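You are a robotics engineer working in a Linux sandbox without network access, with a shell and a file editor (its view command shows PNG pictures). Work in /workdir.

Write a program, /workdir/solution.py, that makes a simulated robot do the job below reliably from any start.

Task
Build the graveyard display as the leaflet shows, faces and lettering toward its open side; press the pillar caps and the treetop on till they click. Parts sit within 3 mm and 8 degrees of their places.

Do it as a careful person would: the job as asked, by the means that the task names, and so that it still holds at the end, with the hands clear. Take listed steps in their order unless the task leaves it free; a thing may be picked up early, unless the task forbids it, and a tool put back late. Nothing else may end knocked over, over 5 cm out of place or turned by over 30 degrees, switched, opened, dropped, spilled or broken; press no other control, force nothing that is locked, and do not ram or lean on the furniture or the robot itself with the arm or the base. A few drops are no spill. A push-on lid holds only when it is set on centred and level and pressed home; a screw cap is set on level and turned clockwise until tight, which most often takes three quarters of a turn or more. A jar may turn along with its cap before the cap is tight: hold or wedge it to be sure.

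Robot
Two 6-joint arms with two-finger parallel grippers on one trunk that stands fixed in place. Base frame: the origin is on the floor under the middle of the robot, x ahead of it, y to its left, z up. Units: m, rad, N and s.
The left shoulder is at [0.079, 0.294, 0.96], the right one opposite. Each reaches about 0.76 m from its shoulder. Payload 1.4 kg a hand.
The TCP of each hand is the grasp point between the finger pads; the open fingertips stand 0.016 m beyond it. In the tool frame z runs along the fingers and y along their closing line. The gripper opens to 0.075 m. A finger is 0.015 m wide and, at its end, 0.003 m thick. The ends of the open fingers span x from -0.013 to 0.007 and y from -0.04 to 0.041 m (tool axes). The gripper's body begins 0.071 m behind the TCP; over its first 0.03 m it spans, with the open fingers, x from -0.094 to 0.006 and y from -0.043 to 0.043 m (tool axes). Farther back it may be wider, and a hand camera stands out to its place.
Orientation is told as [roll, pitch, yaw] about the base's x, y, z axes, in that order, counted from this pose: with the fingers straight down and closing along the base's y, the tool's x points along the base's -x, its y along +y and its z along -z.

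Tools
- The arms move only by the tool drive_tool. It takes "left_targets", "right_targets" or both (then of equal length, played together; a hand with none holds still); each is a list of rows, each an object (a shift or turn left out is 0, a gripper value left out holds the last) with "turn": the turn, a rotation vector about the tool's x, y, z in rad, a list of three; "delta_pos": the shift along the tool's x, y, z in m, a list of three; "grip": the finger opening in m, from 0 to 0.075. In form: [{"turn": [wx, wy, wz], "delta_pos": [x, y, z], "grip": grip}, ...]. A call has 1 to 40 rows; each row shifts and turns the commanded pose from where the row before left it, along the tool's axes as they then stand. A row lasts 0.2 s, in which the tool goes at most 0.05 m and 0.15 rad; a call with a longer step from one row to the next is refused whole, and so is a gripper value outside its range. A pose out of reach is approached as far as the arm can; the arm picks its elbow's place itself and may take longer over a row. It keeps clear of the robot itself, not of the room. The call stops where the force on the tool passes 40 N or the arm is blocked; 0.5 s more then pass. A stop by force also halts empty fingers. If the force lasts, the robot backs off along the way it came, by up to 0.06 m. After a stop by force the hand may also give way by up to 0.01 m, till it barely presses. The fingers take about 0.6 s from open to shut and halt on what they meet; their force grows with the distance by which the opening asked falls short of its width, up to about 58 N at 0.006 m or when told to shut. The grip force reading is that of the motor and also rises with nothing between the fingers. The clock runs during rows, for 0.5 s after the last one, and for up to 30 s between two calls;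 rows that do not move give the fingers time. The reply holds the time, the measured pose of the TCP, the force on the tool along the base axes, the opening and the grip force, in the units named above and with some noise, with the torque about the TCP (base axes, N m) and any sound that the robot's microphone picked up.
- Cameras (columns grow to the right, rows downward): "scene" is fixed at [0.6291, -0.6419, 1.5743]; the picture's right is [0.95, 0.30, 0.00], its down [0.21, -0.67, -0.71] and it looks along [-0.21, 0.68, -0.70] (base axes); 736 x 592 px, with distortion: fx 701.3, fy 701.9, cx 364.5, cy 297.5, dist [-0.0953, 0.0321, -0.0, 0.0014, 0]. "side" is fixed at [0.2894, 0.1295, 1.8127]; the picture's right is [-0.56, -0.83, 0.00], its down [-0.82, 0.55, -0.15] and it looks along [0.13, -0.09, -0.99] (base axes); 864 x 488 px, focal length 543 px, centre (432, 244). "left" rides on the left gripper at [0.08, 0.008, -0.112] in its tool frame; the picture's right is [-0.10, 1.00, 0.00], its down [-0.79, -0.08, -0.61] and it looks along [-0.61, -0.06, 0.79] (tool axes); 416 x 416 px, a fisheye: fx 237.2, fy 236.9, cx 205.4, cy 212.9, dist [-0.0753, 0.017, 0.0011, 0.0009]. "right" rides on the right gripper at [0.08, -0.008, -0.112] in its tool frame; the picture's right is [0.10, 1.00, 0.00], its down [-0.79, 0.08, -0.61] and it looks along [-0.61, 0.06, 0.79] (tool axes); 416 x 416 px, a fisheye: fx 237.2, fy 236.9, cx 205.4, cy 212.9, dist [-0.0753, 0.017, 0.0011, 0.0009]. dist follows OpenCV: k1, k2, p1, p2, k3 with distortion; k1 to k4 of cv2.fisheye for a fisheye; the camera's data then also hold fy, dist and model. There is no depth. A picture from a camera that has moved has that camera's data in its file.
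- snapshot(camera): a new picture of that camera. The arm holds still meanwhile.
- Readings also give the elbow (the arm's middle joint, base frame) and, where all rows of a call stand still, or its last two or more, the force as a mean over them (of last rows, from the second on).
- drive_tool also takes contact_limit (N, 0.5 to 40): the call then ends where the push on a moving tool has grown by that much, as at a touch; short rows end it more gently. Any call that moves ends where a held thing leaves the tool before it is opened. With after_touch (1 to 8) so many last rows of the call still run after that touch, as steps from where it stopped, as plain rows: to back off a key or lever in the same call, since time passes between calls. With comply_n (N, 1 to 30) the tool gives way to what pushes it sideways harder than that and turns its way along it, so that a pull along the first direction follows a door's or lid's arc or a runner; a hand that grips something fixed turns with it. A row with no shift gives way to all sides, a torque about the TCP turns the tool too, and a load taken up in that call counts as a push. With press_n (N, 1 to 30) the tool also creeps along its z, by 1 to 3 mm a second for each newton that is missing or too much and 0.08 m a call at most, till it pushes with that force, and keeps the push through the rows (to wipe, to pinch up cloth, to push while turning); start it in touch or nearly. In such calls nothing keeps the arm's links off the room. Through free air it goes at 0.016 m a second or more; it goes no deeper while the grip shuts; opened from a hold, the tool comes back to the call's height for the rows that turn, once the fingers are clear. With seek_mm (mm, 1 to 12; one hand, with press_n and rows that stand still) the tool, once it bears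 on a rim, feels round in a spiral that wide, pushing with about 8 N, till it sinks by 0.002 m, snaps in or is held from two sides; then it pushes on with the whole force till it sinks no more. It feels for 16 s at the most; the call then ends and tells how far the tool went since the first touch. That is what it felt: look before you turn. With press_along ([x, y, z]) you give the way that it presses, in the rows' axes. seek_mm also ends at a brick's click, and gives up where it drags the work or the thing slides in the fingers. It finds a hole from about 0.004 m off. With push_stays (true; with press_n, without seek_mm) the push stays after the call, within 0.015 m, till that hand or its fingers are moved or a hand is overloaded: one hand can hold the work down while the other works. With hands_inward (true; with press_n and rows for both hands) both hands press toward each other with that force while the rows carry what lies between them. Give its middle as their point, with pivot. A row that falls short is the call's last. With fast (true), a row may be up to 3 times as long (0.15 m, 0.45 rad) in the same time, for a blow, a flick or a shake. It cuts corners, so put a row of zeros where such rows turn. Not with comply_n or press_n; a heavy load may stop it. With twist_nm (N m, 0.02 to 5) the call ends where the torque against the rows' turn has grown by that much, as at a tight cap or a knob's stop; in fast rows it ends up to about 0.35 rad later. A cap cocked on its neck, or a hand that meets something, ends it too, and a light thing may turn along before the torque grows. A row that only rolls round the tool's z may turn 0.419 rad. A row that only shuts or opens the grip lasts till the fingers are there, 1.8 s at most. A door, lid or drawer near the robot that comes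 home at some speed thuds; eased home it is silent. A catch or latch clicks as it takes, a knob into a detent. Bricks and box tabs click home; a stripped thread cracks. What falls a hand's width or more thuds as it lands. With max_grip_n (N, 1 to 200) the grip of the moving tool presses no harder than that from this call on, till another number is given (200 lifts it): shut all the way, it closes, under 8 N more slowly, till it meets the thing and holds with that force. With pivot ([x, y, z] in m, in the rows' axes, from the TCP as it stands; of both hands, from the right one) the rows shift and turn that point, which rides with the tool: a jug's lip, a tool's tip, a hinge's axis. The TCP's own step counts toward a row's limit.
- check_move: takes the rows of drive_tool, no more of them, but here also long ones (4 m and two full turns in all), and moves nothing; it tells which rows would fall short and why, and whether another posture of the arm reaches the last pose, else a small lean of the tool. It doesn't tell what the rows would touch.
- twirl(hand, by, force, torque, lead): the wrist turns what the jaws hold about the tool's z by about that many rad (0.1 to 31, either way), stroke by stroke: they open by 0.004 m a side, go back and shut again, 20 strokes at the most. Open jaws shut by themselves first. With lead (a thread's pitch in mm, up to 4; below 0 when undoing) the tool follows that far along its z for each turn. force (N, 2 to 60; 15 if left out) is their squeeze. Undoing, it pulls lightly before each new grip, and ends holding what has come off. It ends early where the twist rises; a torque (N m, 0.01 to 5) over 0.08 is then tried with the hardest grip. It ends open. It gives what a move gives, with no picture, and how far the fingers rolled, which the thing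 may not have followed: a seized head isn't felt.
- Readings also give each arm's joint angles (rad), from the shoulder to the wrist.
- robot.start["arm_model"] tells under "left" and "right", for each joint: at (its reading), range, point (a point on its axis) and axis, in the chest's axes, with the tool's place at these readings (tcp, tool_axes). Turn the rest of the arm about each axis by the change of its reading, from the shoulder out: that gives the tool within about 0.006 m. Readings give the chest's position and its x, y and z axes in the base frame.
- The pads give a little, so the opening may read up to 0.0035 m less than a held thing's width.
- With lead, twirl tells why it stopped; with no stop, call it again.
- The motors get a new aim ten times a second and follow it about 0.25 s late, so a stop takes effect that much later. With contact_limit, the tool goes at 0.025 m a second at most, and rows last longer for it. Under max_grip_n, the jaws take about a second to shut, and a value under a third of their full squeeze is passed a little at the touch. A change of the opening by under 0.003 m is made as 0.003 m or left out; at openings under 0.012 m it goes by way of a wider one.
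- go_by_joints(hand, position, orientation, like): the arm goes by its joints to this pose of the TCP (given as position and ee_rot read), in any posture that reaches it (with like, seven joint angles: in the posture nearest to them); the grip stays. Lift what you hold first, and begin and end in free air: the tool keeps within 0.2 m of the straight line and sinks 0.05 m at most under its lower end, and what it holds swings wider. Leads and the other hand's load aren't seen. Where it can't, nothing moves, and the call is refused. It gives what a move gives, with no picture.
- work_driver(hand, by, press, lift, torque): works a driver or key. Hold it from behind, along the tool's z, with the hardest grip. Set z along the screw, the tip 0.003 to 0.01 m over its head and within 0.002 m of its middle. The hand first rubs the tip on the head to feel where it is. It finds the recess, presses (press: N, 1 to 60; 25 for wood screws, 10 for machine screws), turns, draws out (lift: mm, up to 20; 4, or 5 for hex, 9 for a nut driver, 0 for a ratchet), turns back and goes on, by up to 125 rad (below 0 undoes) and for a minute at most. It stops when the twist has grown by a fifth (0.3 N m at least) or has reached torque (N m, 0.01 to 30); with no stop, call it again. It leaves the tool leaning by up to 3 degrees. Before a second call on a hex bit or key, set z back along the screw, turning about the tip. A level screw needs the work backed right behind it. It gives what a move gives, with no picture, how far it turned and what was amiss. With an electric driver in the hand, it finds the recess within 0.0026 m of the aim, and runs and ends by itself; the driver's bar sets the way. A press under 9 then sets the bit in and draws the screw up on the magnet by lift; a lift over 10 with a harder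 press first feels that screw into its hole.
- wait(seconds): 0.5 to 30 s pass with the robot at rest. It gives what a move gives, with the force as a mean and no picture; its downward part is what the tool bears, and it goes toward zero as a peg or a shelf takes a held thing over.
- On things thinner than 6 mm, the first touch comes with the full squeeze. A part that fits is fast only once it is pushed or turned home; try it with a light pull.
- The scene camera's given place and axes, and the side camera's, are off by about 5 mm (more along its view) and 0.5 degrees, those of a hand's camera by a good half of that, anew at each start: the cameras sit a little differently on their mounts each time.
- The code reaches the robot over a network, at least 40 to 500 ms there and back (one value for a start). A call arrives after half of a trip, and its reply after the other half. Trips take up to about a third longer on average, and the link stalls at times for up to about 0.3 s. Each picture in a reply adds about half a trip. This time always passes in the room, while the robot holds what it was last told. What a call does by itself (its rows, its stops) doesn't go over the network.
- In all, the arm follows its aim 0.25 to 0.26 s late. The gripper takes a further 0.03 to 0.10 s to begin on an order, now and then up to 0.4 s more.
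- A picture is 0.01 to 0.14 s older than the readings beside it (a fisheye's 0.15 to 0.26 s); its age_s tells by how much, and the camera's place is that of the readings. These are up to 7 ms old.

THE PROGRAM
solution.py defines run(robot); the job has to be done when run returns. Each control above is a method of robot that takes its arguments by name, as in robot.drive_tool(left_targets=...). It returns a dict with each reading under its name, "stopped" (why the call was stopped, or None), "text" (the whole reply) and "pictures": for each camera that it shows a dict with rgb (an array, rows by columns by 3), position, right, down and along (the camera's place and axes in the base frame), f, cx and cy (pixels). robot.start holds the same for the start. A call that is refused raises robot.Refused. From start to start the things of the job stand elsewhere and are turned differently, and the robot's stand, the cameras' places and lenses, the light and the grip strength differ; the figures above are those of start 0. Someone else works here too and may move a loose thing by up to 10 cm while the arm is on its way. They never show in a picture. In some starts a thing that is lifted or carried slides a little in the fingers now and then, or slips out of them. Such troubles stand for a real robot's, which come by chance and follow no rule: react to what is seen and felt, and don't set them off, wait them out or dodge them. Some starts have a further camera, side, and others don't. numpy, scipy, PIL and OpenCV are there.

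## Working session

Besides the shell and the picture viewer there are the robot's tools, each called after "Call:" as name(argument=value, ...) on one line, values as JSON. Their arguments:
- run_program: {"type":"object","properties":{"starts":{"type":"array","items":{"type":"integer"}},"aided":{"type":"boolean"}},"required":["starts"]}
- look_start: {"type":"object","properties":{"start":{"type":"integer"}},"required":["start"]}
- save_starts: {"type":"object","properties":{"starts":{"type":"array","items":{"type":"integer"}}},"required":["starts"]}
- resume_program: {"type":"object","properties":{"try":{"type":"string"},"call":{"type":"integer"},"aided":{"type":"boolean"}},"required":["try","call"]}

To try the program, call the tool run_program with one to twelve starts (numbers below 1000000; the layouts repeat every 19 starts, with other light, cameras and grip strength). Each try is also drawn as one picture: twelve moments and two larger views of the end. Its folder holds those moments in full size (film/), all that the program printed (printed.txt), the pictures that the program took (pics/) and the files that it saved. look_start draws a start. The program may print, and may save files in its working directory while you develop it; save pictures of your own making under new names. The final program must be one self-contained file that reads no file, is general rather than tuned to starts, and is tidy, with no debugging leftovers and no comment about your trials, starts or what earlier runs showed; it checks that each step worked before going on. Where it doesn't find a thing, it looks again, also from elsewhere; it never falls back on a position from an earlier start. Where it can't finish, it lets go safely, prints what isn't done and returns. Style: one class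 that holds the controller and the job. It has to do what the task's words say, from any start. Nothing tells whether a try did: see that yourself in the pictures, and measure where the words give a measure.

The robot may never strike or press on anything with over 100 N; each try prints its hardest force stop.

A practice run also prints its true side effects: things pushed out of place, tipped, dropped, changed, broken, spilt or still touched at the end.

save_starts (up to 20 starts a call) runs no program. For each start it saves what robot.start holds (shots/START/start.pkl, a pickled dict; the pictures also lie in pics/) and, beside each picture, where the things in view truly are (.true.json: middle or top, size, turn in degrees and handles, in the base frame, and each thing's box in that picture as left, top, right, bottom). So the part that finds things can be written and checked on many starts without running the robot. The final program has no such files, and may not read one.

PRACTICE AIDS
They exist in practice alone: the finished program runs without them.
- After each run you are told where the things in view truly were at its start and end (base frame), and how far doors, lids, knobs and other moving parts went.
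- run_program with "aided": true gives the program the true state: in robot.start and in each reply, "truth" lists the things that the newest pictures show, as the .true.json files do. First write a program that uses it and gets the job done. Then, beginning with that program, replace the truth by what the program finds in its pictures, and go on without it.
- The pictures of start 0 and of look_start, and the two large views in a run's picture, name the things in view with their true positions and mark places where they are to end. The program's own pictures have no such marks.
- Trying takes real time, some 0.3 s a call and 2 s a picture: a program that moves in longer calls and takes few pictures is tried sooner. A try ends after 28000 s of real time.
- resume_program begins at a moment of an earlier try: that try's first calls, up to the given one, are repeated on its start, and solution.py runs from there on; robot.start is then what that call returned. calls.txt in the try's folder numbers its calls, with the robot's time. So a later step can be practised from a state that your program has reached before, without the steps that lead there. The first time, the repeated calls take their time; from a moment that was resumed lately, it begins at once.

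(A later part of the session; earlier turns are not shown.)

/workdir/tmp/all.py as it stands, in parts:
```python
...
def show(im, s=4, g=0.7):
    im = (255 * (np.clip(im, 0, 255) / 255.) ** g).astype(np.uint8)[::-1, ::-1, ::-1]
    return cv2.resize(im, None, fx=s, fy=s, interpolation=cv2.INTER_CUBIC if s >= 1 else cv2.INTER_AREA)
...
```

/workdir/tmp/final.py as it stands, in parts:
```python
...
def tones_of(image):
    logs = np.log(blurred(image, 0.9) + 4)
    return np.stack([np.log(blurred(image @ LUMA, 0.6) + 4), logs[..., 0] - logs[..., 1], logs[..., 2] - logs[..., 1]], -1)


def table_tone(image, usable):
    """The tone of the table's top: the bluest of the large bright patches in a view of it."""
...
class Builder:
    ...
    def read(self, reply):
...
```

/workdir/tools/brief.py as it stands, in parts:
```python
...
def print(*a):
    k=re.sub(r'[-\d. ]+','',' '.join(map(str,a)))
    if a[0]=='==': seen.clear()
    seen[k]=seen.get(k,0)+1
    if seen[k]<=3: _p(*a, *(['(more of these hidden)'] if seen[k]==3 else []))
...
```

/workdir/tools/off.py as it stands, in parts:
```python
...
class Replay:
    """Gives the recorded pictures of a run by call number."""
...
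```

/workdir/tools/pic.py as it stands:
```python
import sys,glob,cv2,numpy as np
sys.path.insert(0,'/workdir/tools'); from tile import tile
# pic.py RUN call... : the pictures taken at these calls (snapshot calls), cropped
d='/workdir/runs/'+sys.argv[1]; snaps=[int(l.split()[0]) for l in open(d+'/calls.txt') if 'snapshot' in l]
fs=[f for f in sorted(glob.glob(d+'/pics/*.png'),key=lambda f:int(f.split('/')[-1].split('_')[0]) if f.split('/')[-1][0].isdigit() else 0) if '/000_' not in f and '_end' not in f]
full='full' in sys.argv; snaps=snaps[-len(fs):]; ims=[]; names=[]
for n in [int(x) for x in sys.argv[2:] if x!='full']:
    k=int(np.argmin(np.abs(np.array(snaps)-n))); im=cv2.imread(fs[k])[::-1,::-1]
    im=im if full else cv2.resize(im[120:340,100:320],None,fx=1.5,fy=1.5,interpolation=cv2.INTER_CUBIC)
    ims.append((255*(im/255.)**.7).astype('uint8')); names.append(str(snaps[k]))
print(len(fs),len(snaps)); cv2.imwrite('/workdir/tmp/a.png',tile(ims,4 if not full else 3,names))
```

View /workdir/runs/071_start350/film.png

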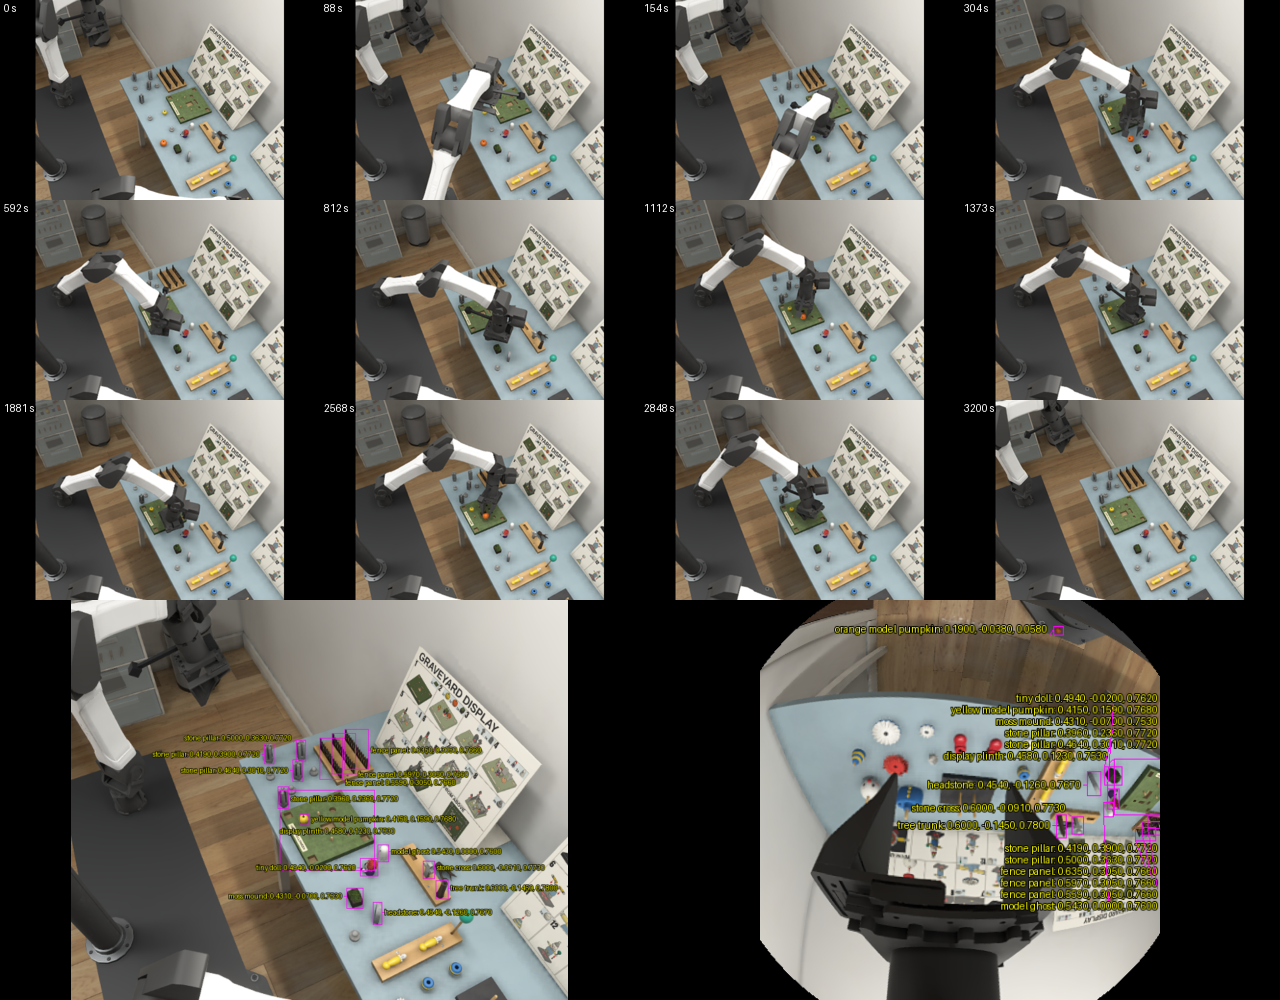

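```bash
cd /workdir && grep snapshot runs/071_start350/calls.txt | awk '{printf "%s(%d) ",$1,$2}' | cut -c1-1500; echo; cat tools/dev.py; cat tools/mk.sh; cat tmp/r.py
```

```text
4(10) 6(16) 8(22) 10(26) 12(34) 14(39) 16(44) 18(51) 21(63) 23(69) 25(71) 27(75) 29(79) 31(82) 33(87) 35(95) 38(115) 43(122) 45(125) 49(130) 52(144) 60(155) 62(164) 66(169) 69(180) 74(187) 76(194) 80(199) 82(203) 92(221) 94(226) 99(233) 101(236) 104(241) 109(248) 112(251) 114(255) 126(274) 128(279) 131(291) 134(303) 139(310) 141(313) 144(317) 167(352) 170(357) 173(361) 194(394) 197(404) 201(409) 203(411) 211(424) 213(430) 216(435) 238(468) 261(503) 284(539) 288(544) 291(555) 296(562) 299(571) 302(576) 325(611) 348(645) 371(680) 375(686) 377(692) 382(698) 384(701) 387(705) 406(734) 424(761) 441(790) 445(795) 447(801) 454(812) 456(815) 459(820) 482(854) 505(889) 528(924) 532(929) 534(935) 539(942) 541(944) 544(949) 547(954) 550(963) 554(968) 558(977) 560(981) 562(986) 565(997) 567(1002) 569(1007) 572(1019) 574(1024) 577(1038) 579(1044) 584(1051) 586(1054) 589(1058) 612(1093) 635(1128) 658(1163) 662(1169) 664(1174) 672(1186) 674(1189) 677(1194) 700(1229) 723(1264) 746(1303) 750(1308) 752(1313) 757(1321) 759(1323) 762(1328) 765(1332) 788(1367) 811(1402) 832(1433) 837(1443) 841(1448) 843(1451) 848(1458) 850(1461) 853(1466) 856(1470) 859(1480) 863(1485) 867(1494) 869(1497) 871(1502) 873(1507) 876(1516) 878(1520) 880(1523) 883(1534) 885(1538) 887(1545) 892(1552) 894(1554) 897(1559) 920(1594) 943(1629) 966(1670) 970(1675) 972(1681) 977(1688) 979(1690) 982(1695) 1005(1729) 1022(1755) 1025(1759) 1027(1764) 1029(1772) 1032(1785) 1035(1798) 1037(1804) 1039(1808) 1041(1813) 1044(1823) 104



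# ======================= dev harness
import pickle, os, time, resource
np.set_printoptions(precision=2, suppress=True, linewidth=200)
T0, LIMIT = time.time(), 4500
D6 = np.array([1e3] * 3 + [1 / DEG] * 3)
def extra(r): return [l for l in r['text'].split('\n') if not (l.startswith(('left_', 'right_', 'chest', 't:', 'drive_tool t', 'wait t', 'go_by_joints t', 'stops so far')) or 'joints allow' in l)]
def show(im, s=4, g=0.7):
    im = (255 * (np.clip(im, 0, 255) / 255.) ** g).astype(np.uint8)[::-1, ::-1, ::-1]
    return cv2.resize(im, None, fx=s, fy=s, interpolation=cv2.INTER_CUBIC if s >= 1 else cv2.INTER_AREA)
def trio(v, c, s=3):
    b = c.box; return np.hstack([show(v.image[b[1]:b[3], b[0]:b[2]], s), show(c.painting, s), show(128 + 3 * c.error * v.usable[b[1]:b[3], b[0]:b[2], None], s, 1)])
class Tap:
    def __init__(s, robot): s.r = robot; s.start = robot.start; s.Refused = robot.Refused; s.n = 0; s.truth = robot.start.get('truth'); s.t = 0; s.pic = None
    def __getattr__(s, name):
        f = getattr(s.r, name)
        def g(**k):
            r = f(**k); s.n += 1; s.t = r.get('t', s.t)
            if r.get('truth'): s.truth = r['truth']
            if name == 'snapshot': s.pic = r['pictures'][k['camera']]
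            return r
        return g
NAMES = {'plinth': 'plinth', 'yellow': 'yellow pumpkin', 'orange': 'orange pumpkin', 'mound': 'mound', 'cross': 'cross', 'headstone': 'headstone', 'doll': 'doll', 'ghost': 'ghost', 'trunk': 'trunk', 'pillar': 'pillar', 'fence': 'fence'}
def truths(T):
    T = T['things'] if isinstance(T, dict) else T
    return [([v for k, v in NAMES.items() if k in t['name']][0], pose([*t['centre'][:2], t['centre'][2] - t['size'][2] / 2], rot_z(t['yaw'] * DEG))) for t in T]
MIDS = {'yellow pumpkin': (0, 0, .012), 'orange pumpkin': (0, 0, .0145), 'doll': (0, -.0025, .0225), 'ghost': (0, 0, .0195)}
def f1(a): return '[' + ' '.join('%.1f' % x for x in np.ravel(a)) + ']'
class Dev(Builder):
    pics = True
    def __init__(s, robot): Builder.__init__(s, Tap(robot))
    def follow(s, arm, path, rest=0, free=True, **o):
        a0, c0 = arm.angles.copy(), arm.command.copy(); s.sent = []
        r = Builder.follow(s, arm, path, rest, free, **o)
        with open('moves.pkl', 'ab') as f: pickle.dump(dict(n=s.robot.n, side=arm.side, a0=a0, c0=c0, path=np.array(path), sent=np.array(s.sent), a1=arm.angles.copy(), c1=arm.command.copy(), rest=rest, free=free, lags=arm.lags.copy(), force=arm.force, held=bool(arm.held)), f)
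        s.sent = []
        return r
    def send(s, arm, commands, grip=None, **o): s.sent = getattr(s, 'sent', []) + list(commands); return Builder.send(s, arm, commands, grip, **o)
    def put(s, k, T, sp): t = [t for t in s.all(k) if t.lost][0]; s.reset(t, None, T, sp); t.faced = True; return t
    def from_truth(s):
        for k, T in truths(s.robot.truth):
            T[2, 3] = TABLE + (.004 if k in ('fence', 'cross', 'trunk') else 0)
            if k == 'doll': T = T @ pose((0, .0025, 0))
            s.put(k, T, [2, 2, .1, .06, .06, 1] if k != 'plinth' else [1, 1, .01, .01, .01, .6])
        f = s.all('fence'); P = np.mean([t.place for t in f], 0); P = pose([*P[:2, 3], TABLE], f[0].place[:3, :3] @ rot_z(np.pi * (f[0].place[1, 0] > 0))); s.put('rack', P, [2, 2, .1, .06, .06, 1])
        s.put('stand', P @ pose((.3885, .003, 0)), [2, 2, .1, .06, .06, 1]); s.put('leaflet', P @ pose((.19, .105, 0)), [1] * 6)
    def all(s, k): return [t for t in s.things if t.kind.name == k]
    def say(s, *a): print(s.robot.n, *a)
    def bearing(s, arm, p): d = np.asarray(p)[:2] - arm_root(arm.side)[:2, 3]; return np.arctan2(d[1], d[0])

    def note(s, what, *a):
        if what == 'track':
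            v, t, f = a
            s.say(' ', t.kind.name, f'q{f.misfit:.2f} s{f.surprise:.1f} b{f.backing:.2f}' if f else 'none', s.err(t), *(['held', f1(t.place[:3, 3] * 1e3)] if t is v.arm.held else []))
            if f and s.pics: b = f.copy.box; cv2.imwrite(f'{s.robot.n:03d}_{t.kind.name.split()[0]}.png', trio(v, f.copy, min(3, 300 / max(b[2] - b[0], b[3] - b[1]))))
        elif what == 'reply':
            e = extra(a[0])
            if e or a[0]['stopped']: s.say('  !', a[0]['stopped'], e)
        elif what == 'lag':
            if a[1] > 25: s.say('  lag', f1(a[0] * 1e3), 's%.0f' % a[1])
        elif what == 'opinion': s.say('  opinion', a[0].kind.name, f'q{a[1].misfit:.2f} s{a[1].surprise:.1f} b{a[1].backing:.2f}', f1(a[2]))
        elif what == 'gap': s.say('GAP', a[0].kind.name, f1(s.where(a[0])[:3, 3] * 1e3), f'{a[1]:.0f}/{a[2]:.0f}')
        elif what == 'landed': s.say('  landed', f1(a[0] * D6), f1(a[1].force))
        elif what == 'grip': s.say(f'  grip {a[0].gap*1e3:.1f} of {a[1].width*1e3:.1f}, {a[0].squeeze} N')
        elif what in ('try', 'down', 'hover'): s.say(' ', what, f1(a[0] * 1e3 - [0, 0, a[2].depth * 1e3 * (what != 'down')]), 'aside', f1(a[1][:2] * 1e3), 'F', a[3].force[2])
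        elif what == 'placed':
            d = difference(s.relate(s.plinth, a[0])[0], a[1].place) * D6; d[5] = wrap(d[5], 360 / a[0].kind.turns); s.say('PLACED', a[1].name, f1(d), *a[2:])
        elif what == 'found': s.say('FOUND', a[0].kind.name, f1(s.where(a[0])[:3, 3] * 1e3), 'up', f1(s.where(a[0])[2, :3]), 'yaw %.0f' % (yaw_of(s.where(a[0])) / DEG), f1(a[1]), s.err(a[0]))
        elif what == 'plan':
            t, name, m = a
            s.say(f'PLAN t{s.robot.t:.0f} cpu{time.process_time():.0f}', name + ('' if t.kind.name in name else ':' + t.kind.name), f1(s.where(t)[:2, 3] * 1e3), *([m.arm.name, f'cost {m.cost:.1f} DUMP {f1(m.tool[:3,3]*1e3)}' if not hasattr(m, 'grasp') else f'cost {m.cost:.1f} to {m.seat.name if m.seat else f1((m.tool@inverse(m.held))[:2,3]*1e3)} tilts {180-lean_of(s.where(t) @ m.grasp)/DEG:.0f} {180-lean_of(m.tool)/DEG:.0f} w{m.width*1e3:.0f} z{apply(m.held,m.spot)[2]*1e3:.0f} lean {m.leaning}'] if m else ['NONE']))
        elif what == 'keep':
            s.keep(a[0])
            if time.time() - T0 > LIMIT: raise KeyboardInterrupt
        elif what == 'trouble': s.say('TROUBLE', a[0] if type(a[0]) is RuntimeError else 'BUG ' + __import__('traceback').format_exc(-4))
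        else: s.say(what.upper() if what in ('trouble', 'drag', 'faced', 'audit') else '  ' + what, *[f1(x) if isinstance(x, np.ndarray) else '%.2f' % x if isinstance(x, float) else x for x in a])
    def err(s, t):
        T = s.robot.truth; T = T['things'] if isinstance(T, dict) else T or []
        C = [np.array(x['centre']) for x in T if t.kind.name.split()[0] in x['name']]; P = [np.array(x['centre']) for x in T if 'plinth' in x['name']]
        if P: s.true_plinth = P[0]
        if not C or not hasattr(s, 'true_plinth') or t is s.plinth: return ''
        c = apply(s.where(t), MIDS.get(t.kind.name, t.shape.middle)) - apply(s.where(s.plinth), [0, 0, .0135]) + s.true_plinth + [0, 0, .0005]
        return 'err' + f1((c - min(C, key=lambda x: norm(x - c))) * 1e3)
    def keep(s, tag):
        shared = {id(s.robot): ('robot', 0), **{id(k): ('kind', n) for n, k in KINDS.items()}, **{id(k.shape): ('shape', n) for n, k in KINDS.items()}, **{id(a.lens): ('lens', a.name) for a in s.arms}}
        with open(f'state_{s.robot.n:04d}.pkl', 'wb') as f:
            P = pickle.Pickler(f); P.persistent_id = lambda o: shared.get(id(o)); P.dump((s.robot.n, s.__dict__))
def restored(cls, robot, path):
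    s = cls.__new__(cls); U = pickle.Unpickler(open(path, 'rb')); run = os.path.dirname(path); tap = Tap(robot); L = {}
    def load(k):
        if k[0] == 'lens':
            if k[1] not in L: L[k[1]] = make_lens(pickle.load(open(run + '/lenses.pkl', 'rb'))[k[1]])
            return L[k[1]]
        return tap if k[0] == 'robot' else KINDS[k[1]] if k[0] == 'kind' else KINDS[k[1]].shape
    U.persistent_load = load; tap.n, d = U.load(); s.doubtful = False; s.balks = []; s.__dict__.update(d)
    for a in s.arms:
        if not hasattr(a, 'aim'): a.lags, a.doubt, a.surprise = LAG_MEANS.copy(), np.diag(np.r_[np.zeros(6), LAG_SPREADS] ** 2), 0; s.rebase(a, a.command, 4)
    if robot.start.get('t'): __import__('shutil').copy(run + '/lenses.pkl', 'lenses.pkl')
    return s
def begin(robot):
    pickle.dump({c: robot.start['pictures'][c] for c in ('left', 'right')}, open('lenses.pkl', 'wb')); return Dev(robot)
#!/bin/bash
cd /workdir; (echo "import os; os.environ['OPENBLAS_NUM_THREADS']='1'"; cat src/[a-y]_*.py tools/dev.py $1) > /workdir/solution.py; python -m pyflakes solution.py 2>/dev/null | grep -i undefined; python -c "import ast;ast.parse(open('/workdir/solution.py').read())"
def run(robot):
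    import traceback
    s=restored(Dev,robot,STATE); s.pics=PICS
    try: s.build()
    except Exception: print(traceback.format_exc(-3))
    s.say('END t',s.robot.t,'cpu %.0f'%time.process_time(),'mem',resource.getrusage(0).ru_maxrss//1000)
    print('\n'*3000)
```

```bash
cd /workdir && python tools/pic.py 071_start350 62 66 69 74 76 80 82 92 94 99 101 104 109 112 114 126 128 131 134 139 141 144 167 170
```

```text
267 267
```

View /workdir/tmp/a.png

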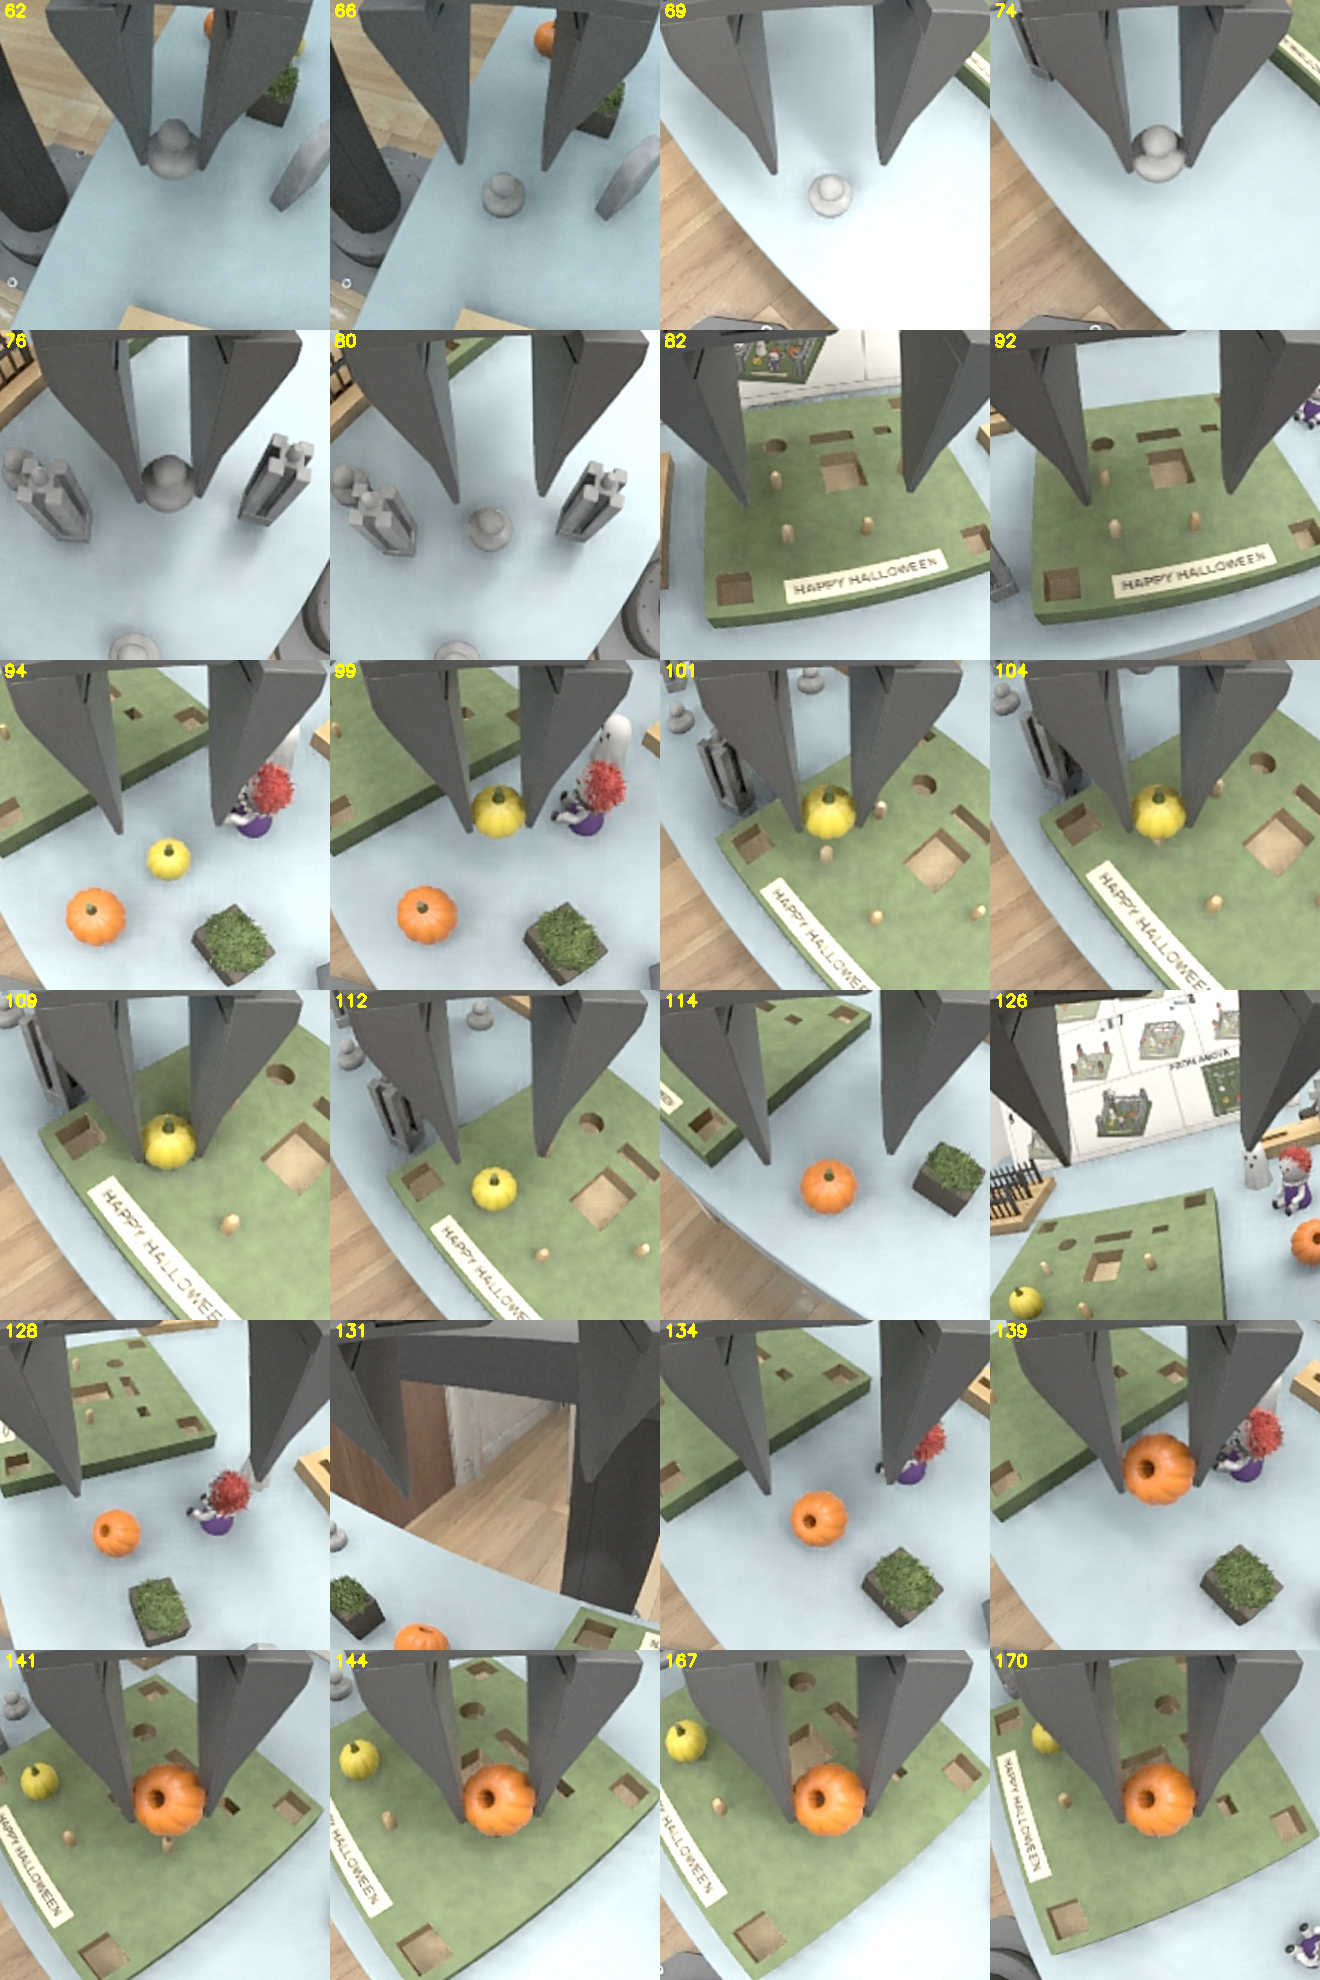

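```bash
cd /workdir && grep snapshot runs/071_start358/calls.txt | awk '{printf "%s ",$1}' | cut -c1-1500; echo; grep -n "wait" runs/071_start358/calls.txt;  python tools/pic.py 071_start358 $(grep snapshot runs/071_start358/calls.txt | awk '$1>36{print $1}' | head -28)
```

```text
4 6 8 10 12 14 17 19 22 24 26 28 30 32 34 36 39 44 46 50 53 58 64 66 68 70 75 78 82 84 91 94 105 107 110 116 119 121 139 143 145 147 149 154 156 159 164 167 169 174 176 179 188 191 193 198 200 203 208 211 213 215 223 225 228 233 236 238 243 245 248 257 260 263 266 271 273 276 285 288 290 295 297 300 305 308 310 312 315 318 321 326 328 331 336 339 341 346 348 351 360 363 365 370 372 375 380 383 385 390 392 395 400 403 405 410 412 415 422 424 429 438 443 446 448 456 458 461 468 471 473 490 492 495 505 508 510 512 514 517 520 525 527 530 543 545 550 552 555 578 601 624 626 628 630 632 636 638 650 658 660 663 699 727 791 793 795 797 800 804 806 811 813 816 839 862 881 883 885 888 890 894 896 901 903 906 918 920 925 927 930 953 976 999 1001 1003 1005 1007 1011 1013 1018 1020 1023 1046 1069 1091 1093 1096 1098 1104 1106 1108 1110 1113 1115 1117 1120 1125 1127 1130 1153 1176 1199 1201 1204 1206 1208 1212 1214 1219 1221 1224 1247 1270 1293 1295 1298 1300 1302 1306 1308 1313 1315 1318 1340 1363 1386 1388 1390 1392 1394 1398 1400 1405 1407 1410 1433 1456 1479 1481 1483 1486 1489 1493 1495 1500 1503 1506 1529 1552 1575 1577 1579 1581 1583 1587 1589 1594 1596 1599 1622 1643 1665 1667 1669 1672 1675 1679 1681 1686 1688 1691 1713 1733 1755 1758 1760 1763 1766 1770 1772 1777 1779 1782 1805 1828 1851 1853 1855 1857 1859 1863 1865 1870 1872 1875 1898 1920 1952 1954 1956 1959 1962 1966 1968 1973 1975 1978 1999 2021 2043 2045 2047 2050 2053 2057 2059 2064 2066 2069 2090 2113 2134 2136 2138 2140

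60:60 184.4 s wait
1100:1100 2324.0 s wait
449 449
```

View /workdir/tmp/a.png

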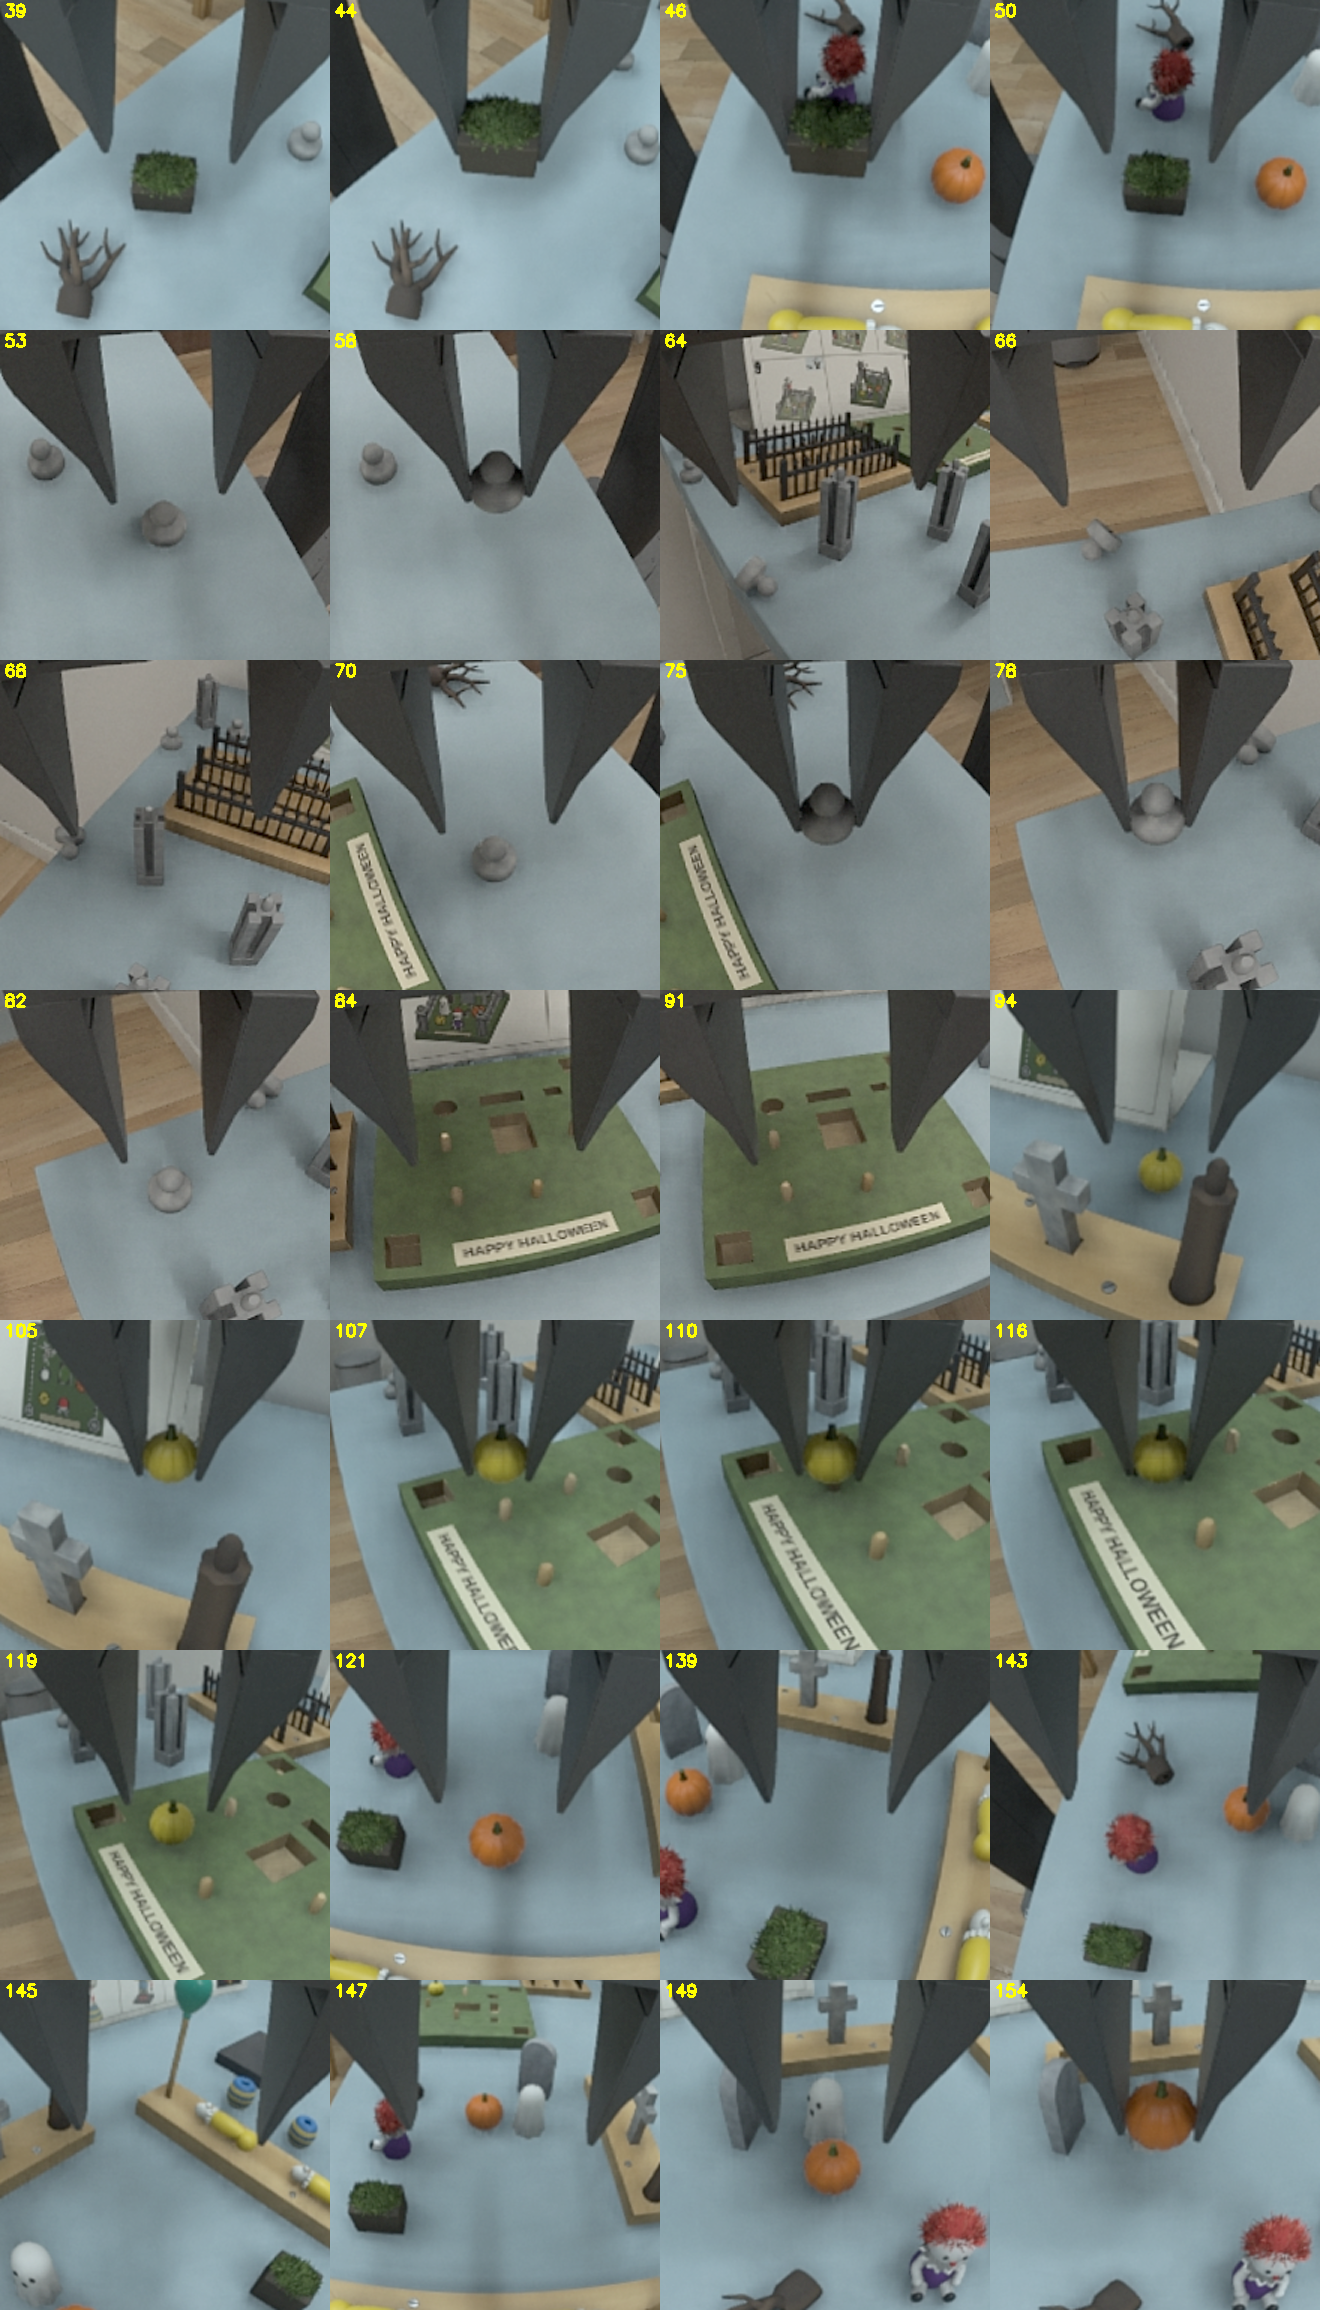

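```bash
cd /workdir && python tools/pic.py 071_start358 508 510 512 514 517 520 525 527 530 543 545 550 552 555 578 601 624 628 632 636 638 650 658 660 663 699 727 791
```

```text
449 449
```

View /workdir/tmp/a.png

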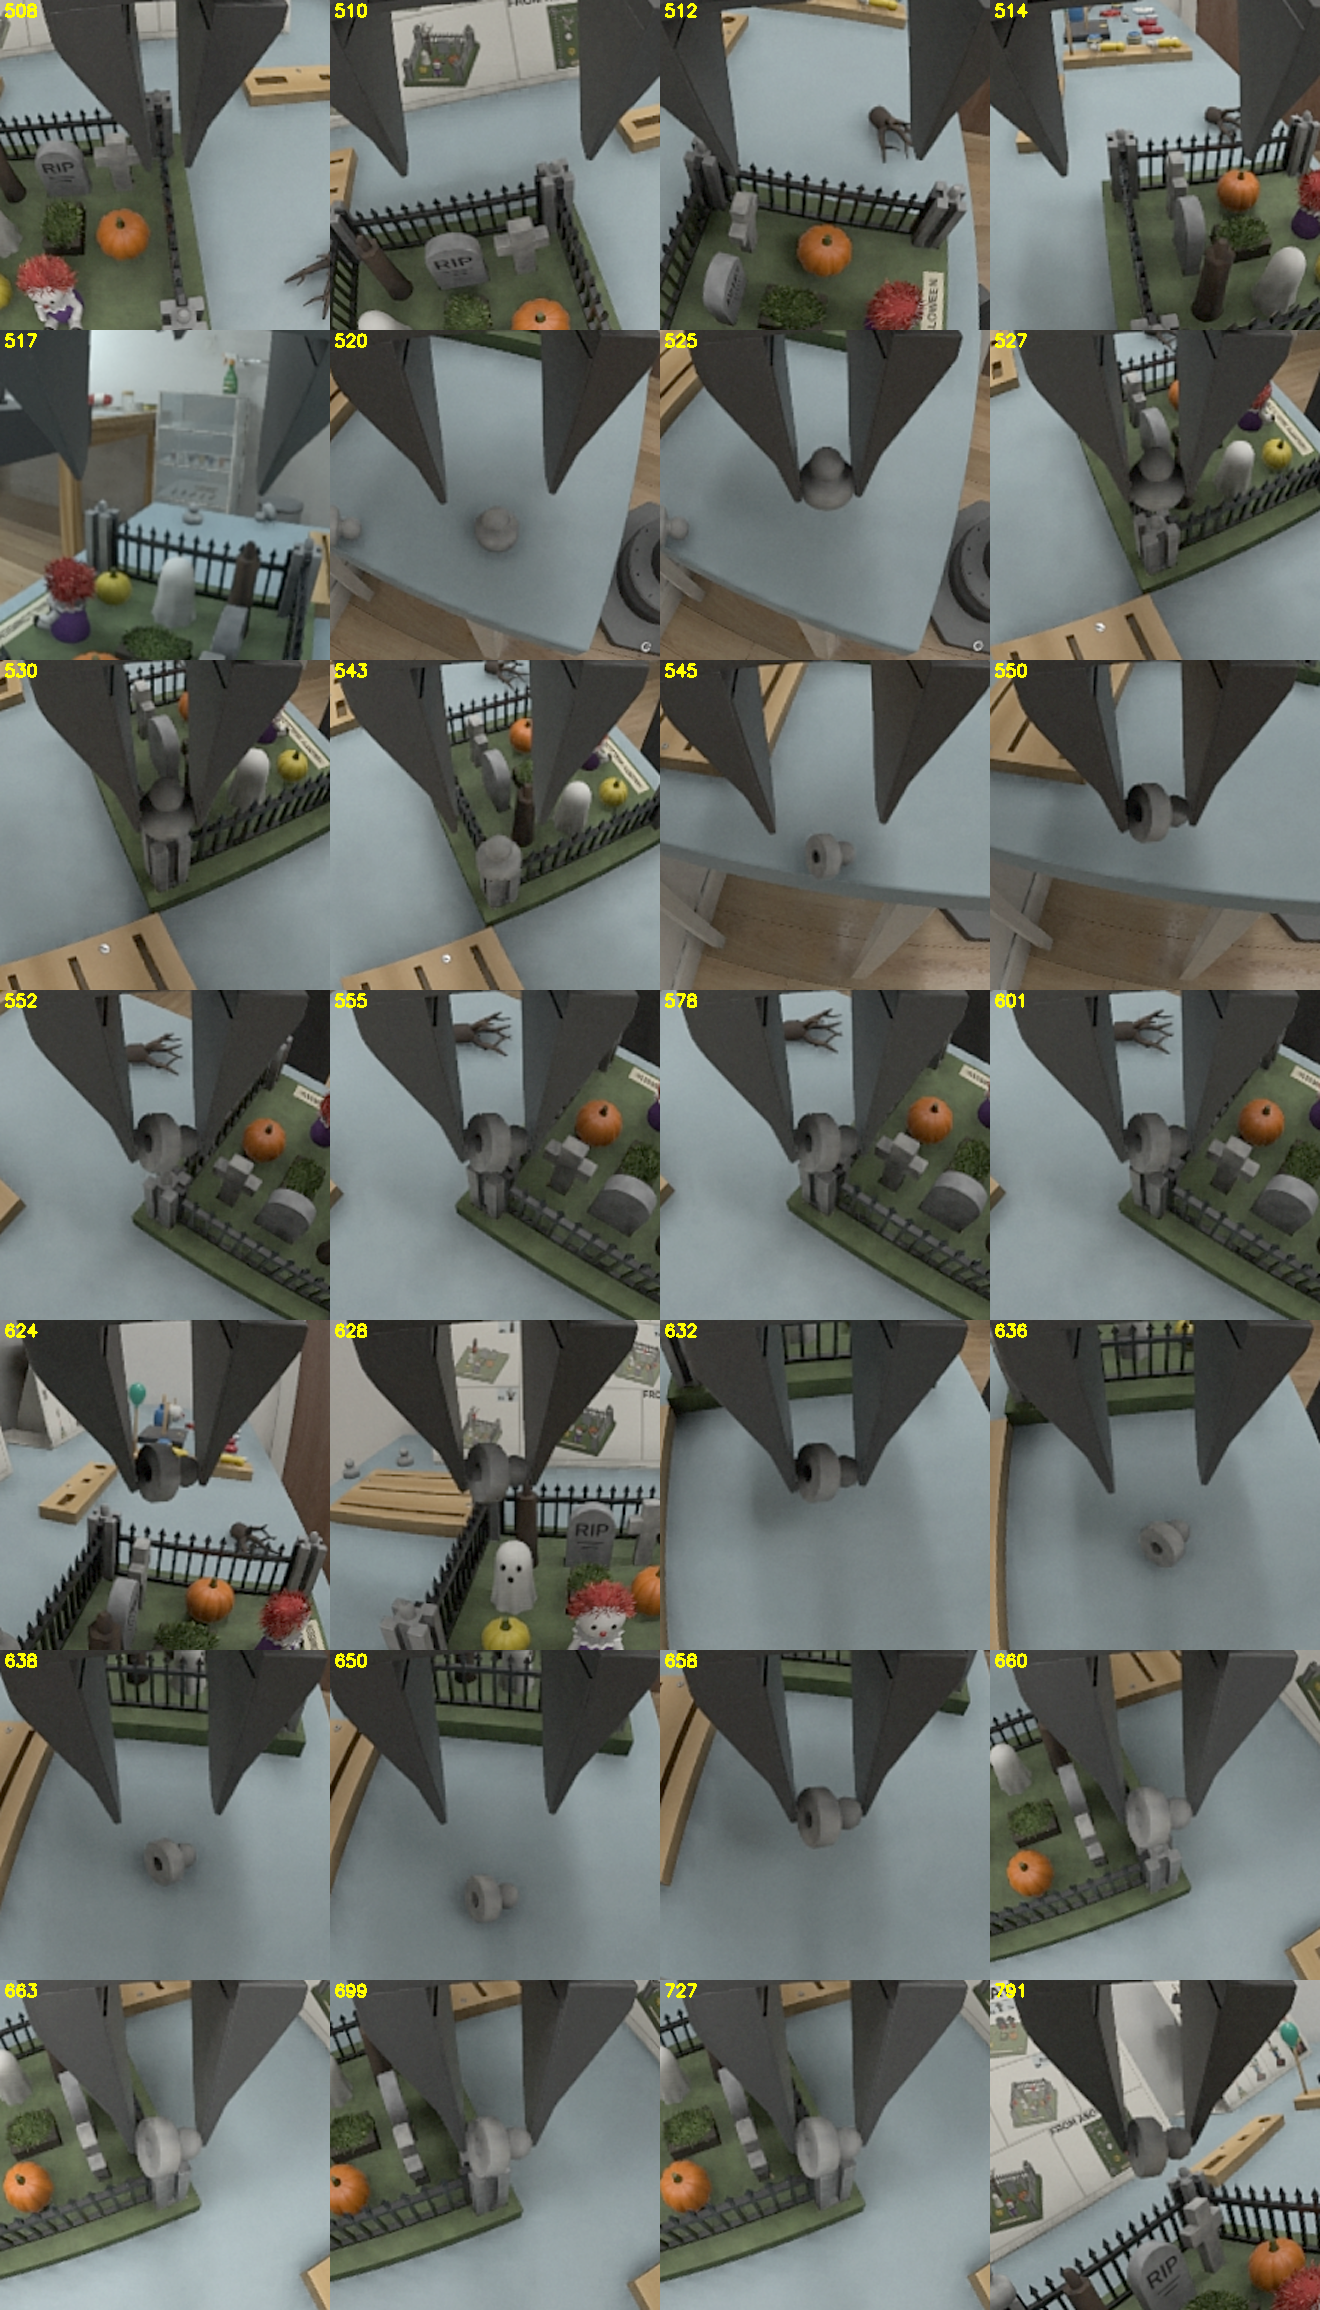

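```bash
cd /workdir
cat > tmp/t300.py <<'E'
exec(open('/workdir/tools/off.py').read())
R=Replay('071_start350'); ims=[]
for n in (134,141,170,128):
    R.at=n; f=R.files[n]; im=cv2.imread(f)[...,::-1].astype(np.float32)
    m=(im[...,0]>1.5*im[...,1])&(im[...,1]>1.4*im[...,2])&(im[...,0]>120); m=cv2.morphologyEx(m.astype(np.uint8),cv2.MORPH_OPEN,np.ones((5,5))); ys,xs=np.nonzero(m); cy,cx=int(ys.mean()),int(xs.mean())
    c=im[cy-32:cy+32,cx-32:cx+32]; ims.append(show(c,6,1))
    t=tones_of(im)-table_tone(im,np.ones(im.shape[:2],bool)); tc=t[cy-14:cy+14,cx-14:cx+14]; k=np.unravel_index(tc[...,0].argmin(),(28,28)); print(n,'darkest',tc[k],'dark20',tc[tc[...,0]<np.percentile(tc[...,0],8)].mean(0),'median',np.median(tc.reshape(-1,3),0))
cv2.imwrite('tmp/a.png',np.hstack(ims))
E
python tmp/t300.py; grep -n "note(" src/f_find.py src/i_job.py src/h_handle.py | cut -c1-150
```

```text
134 darkest [-1.85  1.15 -1.39] dark20 [-1.14  0.92 -1.24] median [-0.32  0.74 -0.85]
141 darkest [-2.14  1.15 -1.12] dark20 [-1.62  0.96 -1.21] median [-0.3   0.74 -0.89]
170 darkest [-1.77  0.97 -1.  ] dark20 [-1.33  0.92 -1.25] median [-0.24  0.68 -0.87]
128 darkest [-1.15  0.95 -1.66] dark20 [-0.86  0.78 -0.99] median [-0.37  0.73 -0.82]
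src/f_find.py:78:        self.note("bench", place[0, :3, 3] * 1e3, yaw_of(place[0]) / DEG, gain, covered)
src/f_find.py:284:            self.note("found", thing, guess.totals)
src/f_find.py:337:            self.note("signs", thing.kind.name, best * 5, thing.signs[0], rivals.max())
src/f_find.py:341:                self.note("faced", thing.kind.name, yaw_of(self.where(thing)) / DEG)
src/i_job.py:49:        self.note("drag", shifts[best] * 1e3, now, costs[best], [thing.kind.name for thing, blocking in blockers if blocking[best]])
src/i_job.py:75:        self.note("handle", move.thing.kind.name, move.arm.name, move.cost, move.width * 1e3)
src/i_job.py:119:        self.note("opinion", thing, found, np.where(left < 0.5, difference(camera @ found.place, thing.place) / UNITS, np.nan))
src/i_job.py:140:            self.note("face", thing.kind.name, 5 * int(thing.signs.argmax()), thing.signs.max(), thing.signs[0], self.faces_elsewhere
src/i_job.py:145:            self.note("placed", thing, seat, self.sits(thing, seat), len(steps), len(opinions[seat.name]))
src/i_job.py:226:            self.note("keep", "")
src/i_job.py:235:                self.note("trouble", trouble)
src/h_handle.py:61:            self.note("landed", difference(self.where(arm), tool), arm)
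src/h_handle.py:108:        self.note("grip", arm, move)
src/h_handle.py:119:            self.note("soft", arm.gap * 1e3, arm.squeeze)
src/h_handle.py:160:            self.note("pull", force, arm.gap * 1e3, arm.squeeze, difference(self.where(arm), start) / UNITS)
src/h_handle.py:203:        self.note("swing", angles[np.argmin(misfits)], angles[best], float(misfits[angles == 0][0] - misfits.min()))
src/h_handle.py:299:                self.note("down", offset(), aside, seat, arm)
src/h_handle.py:302:            self.note("down", offset(), aside, seat, arm)
src/h_handle.py:321:            self.note("hover", offset(), aside, seat, arm)
src/h_handle.py:329:                self.note("try", offset(), aside, seat, arm)
src/h_handle.py:360:            self.note("press", force, (apply(self.where(arm), tip) - point) / MM, arm.force, reply["stopped"], self.clicks - heard
src/h_handle.py:379:        self.note("placed", thing, seat, not self.doubtful)
src/h_handle.py:408:        self.note("plan", thing, seat.name if seat else "aside " + thing.kind.name, move)
src/h_handle.py:425:        self.note("rake", move.arm.name, move.cost, move.shift * 1e3, apply(move.grasp, FINGERTIPS) * 1e3)
src/h_handle.py:429:        self.note("raked", difference(self.where(arm), start) / UNITS, arm.force)
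src/h_handle.py:431:        self.note("raked", difference(self.where(arm), start) / UNITS, arm.force)
src/h_handle.py:450:        self.note("fork", move.arm.name, move.cost)
src/h_handle.py:460:        self.note("placed", tree, seat, tree.fast)
```

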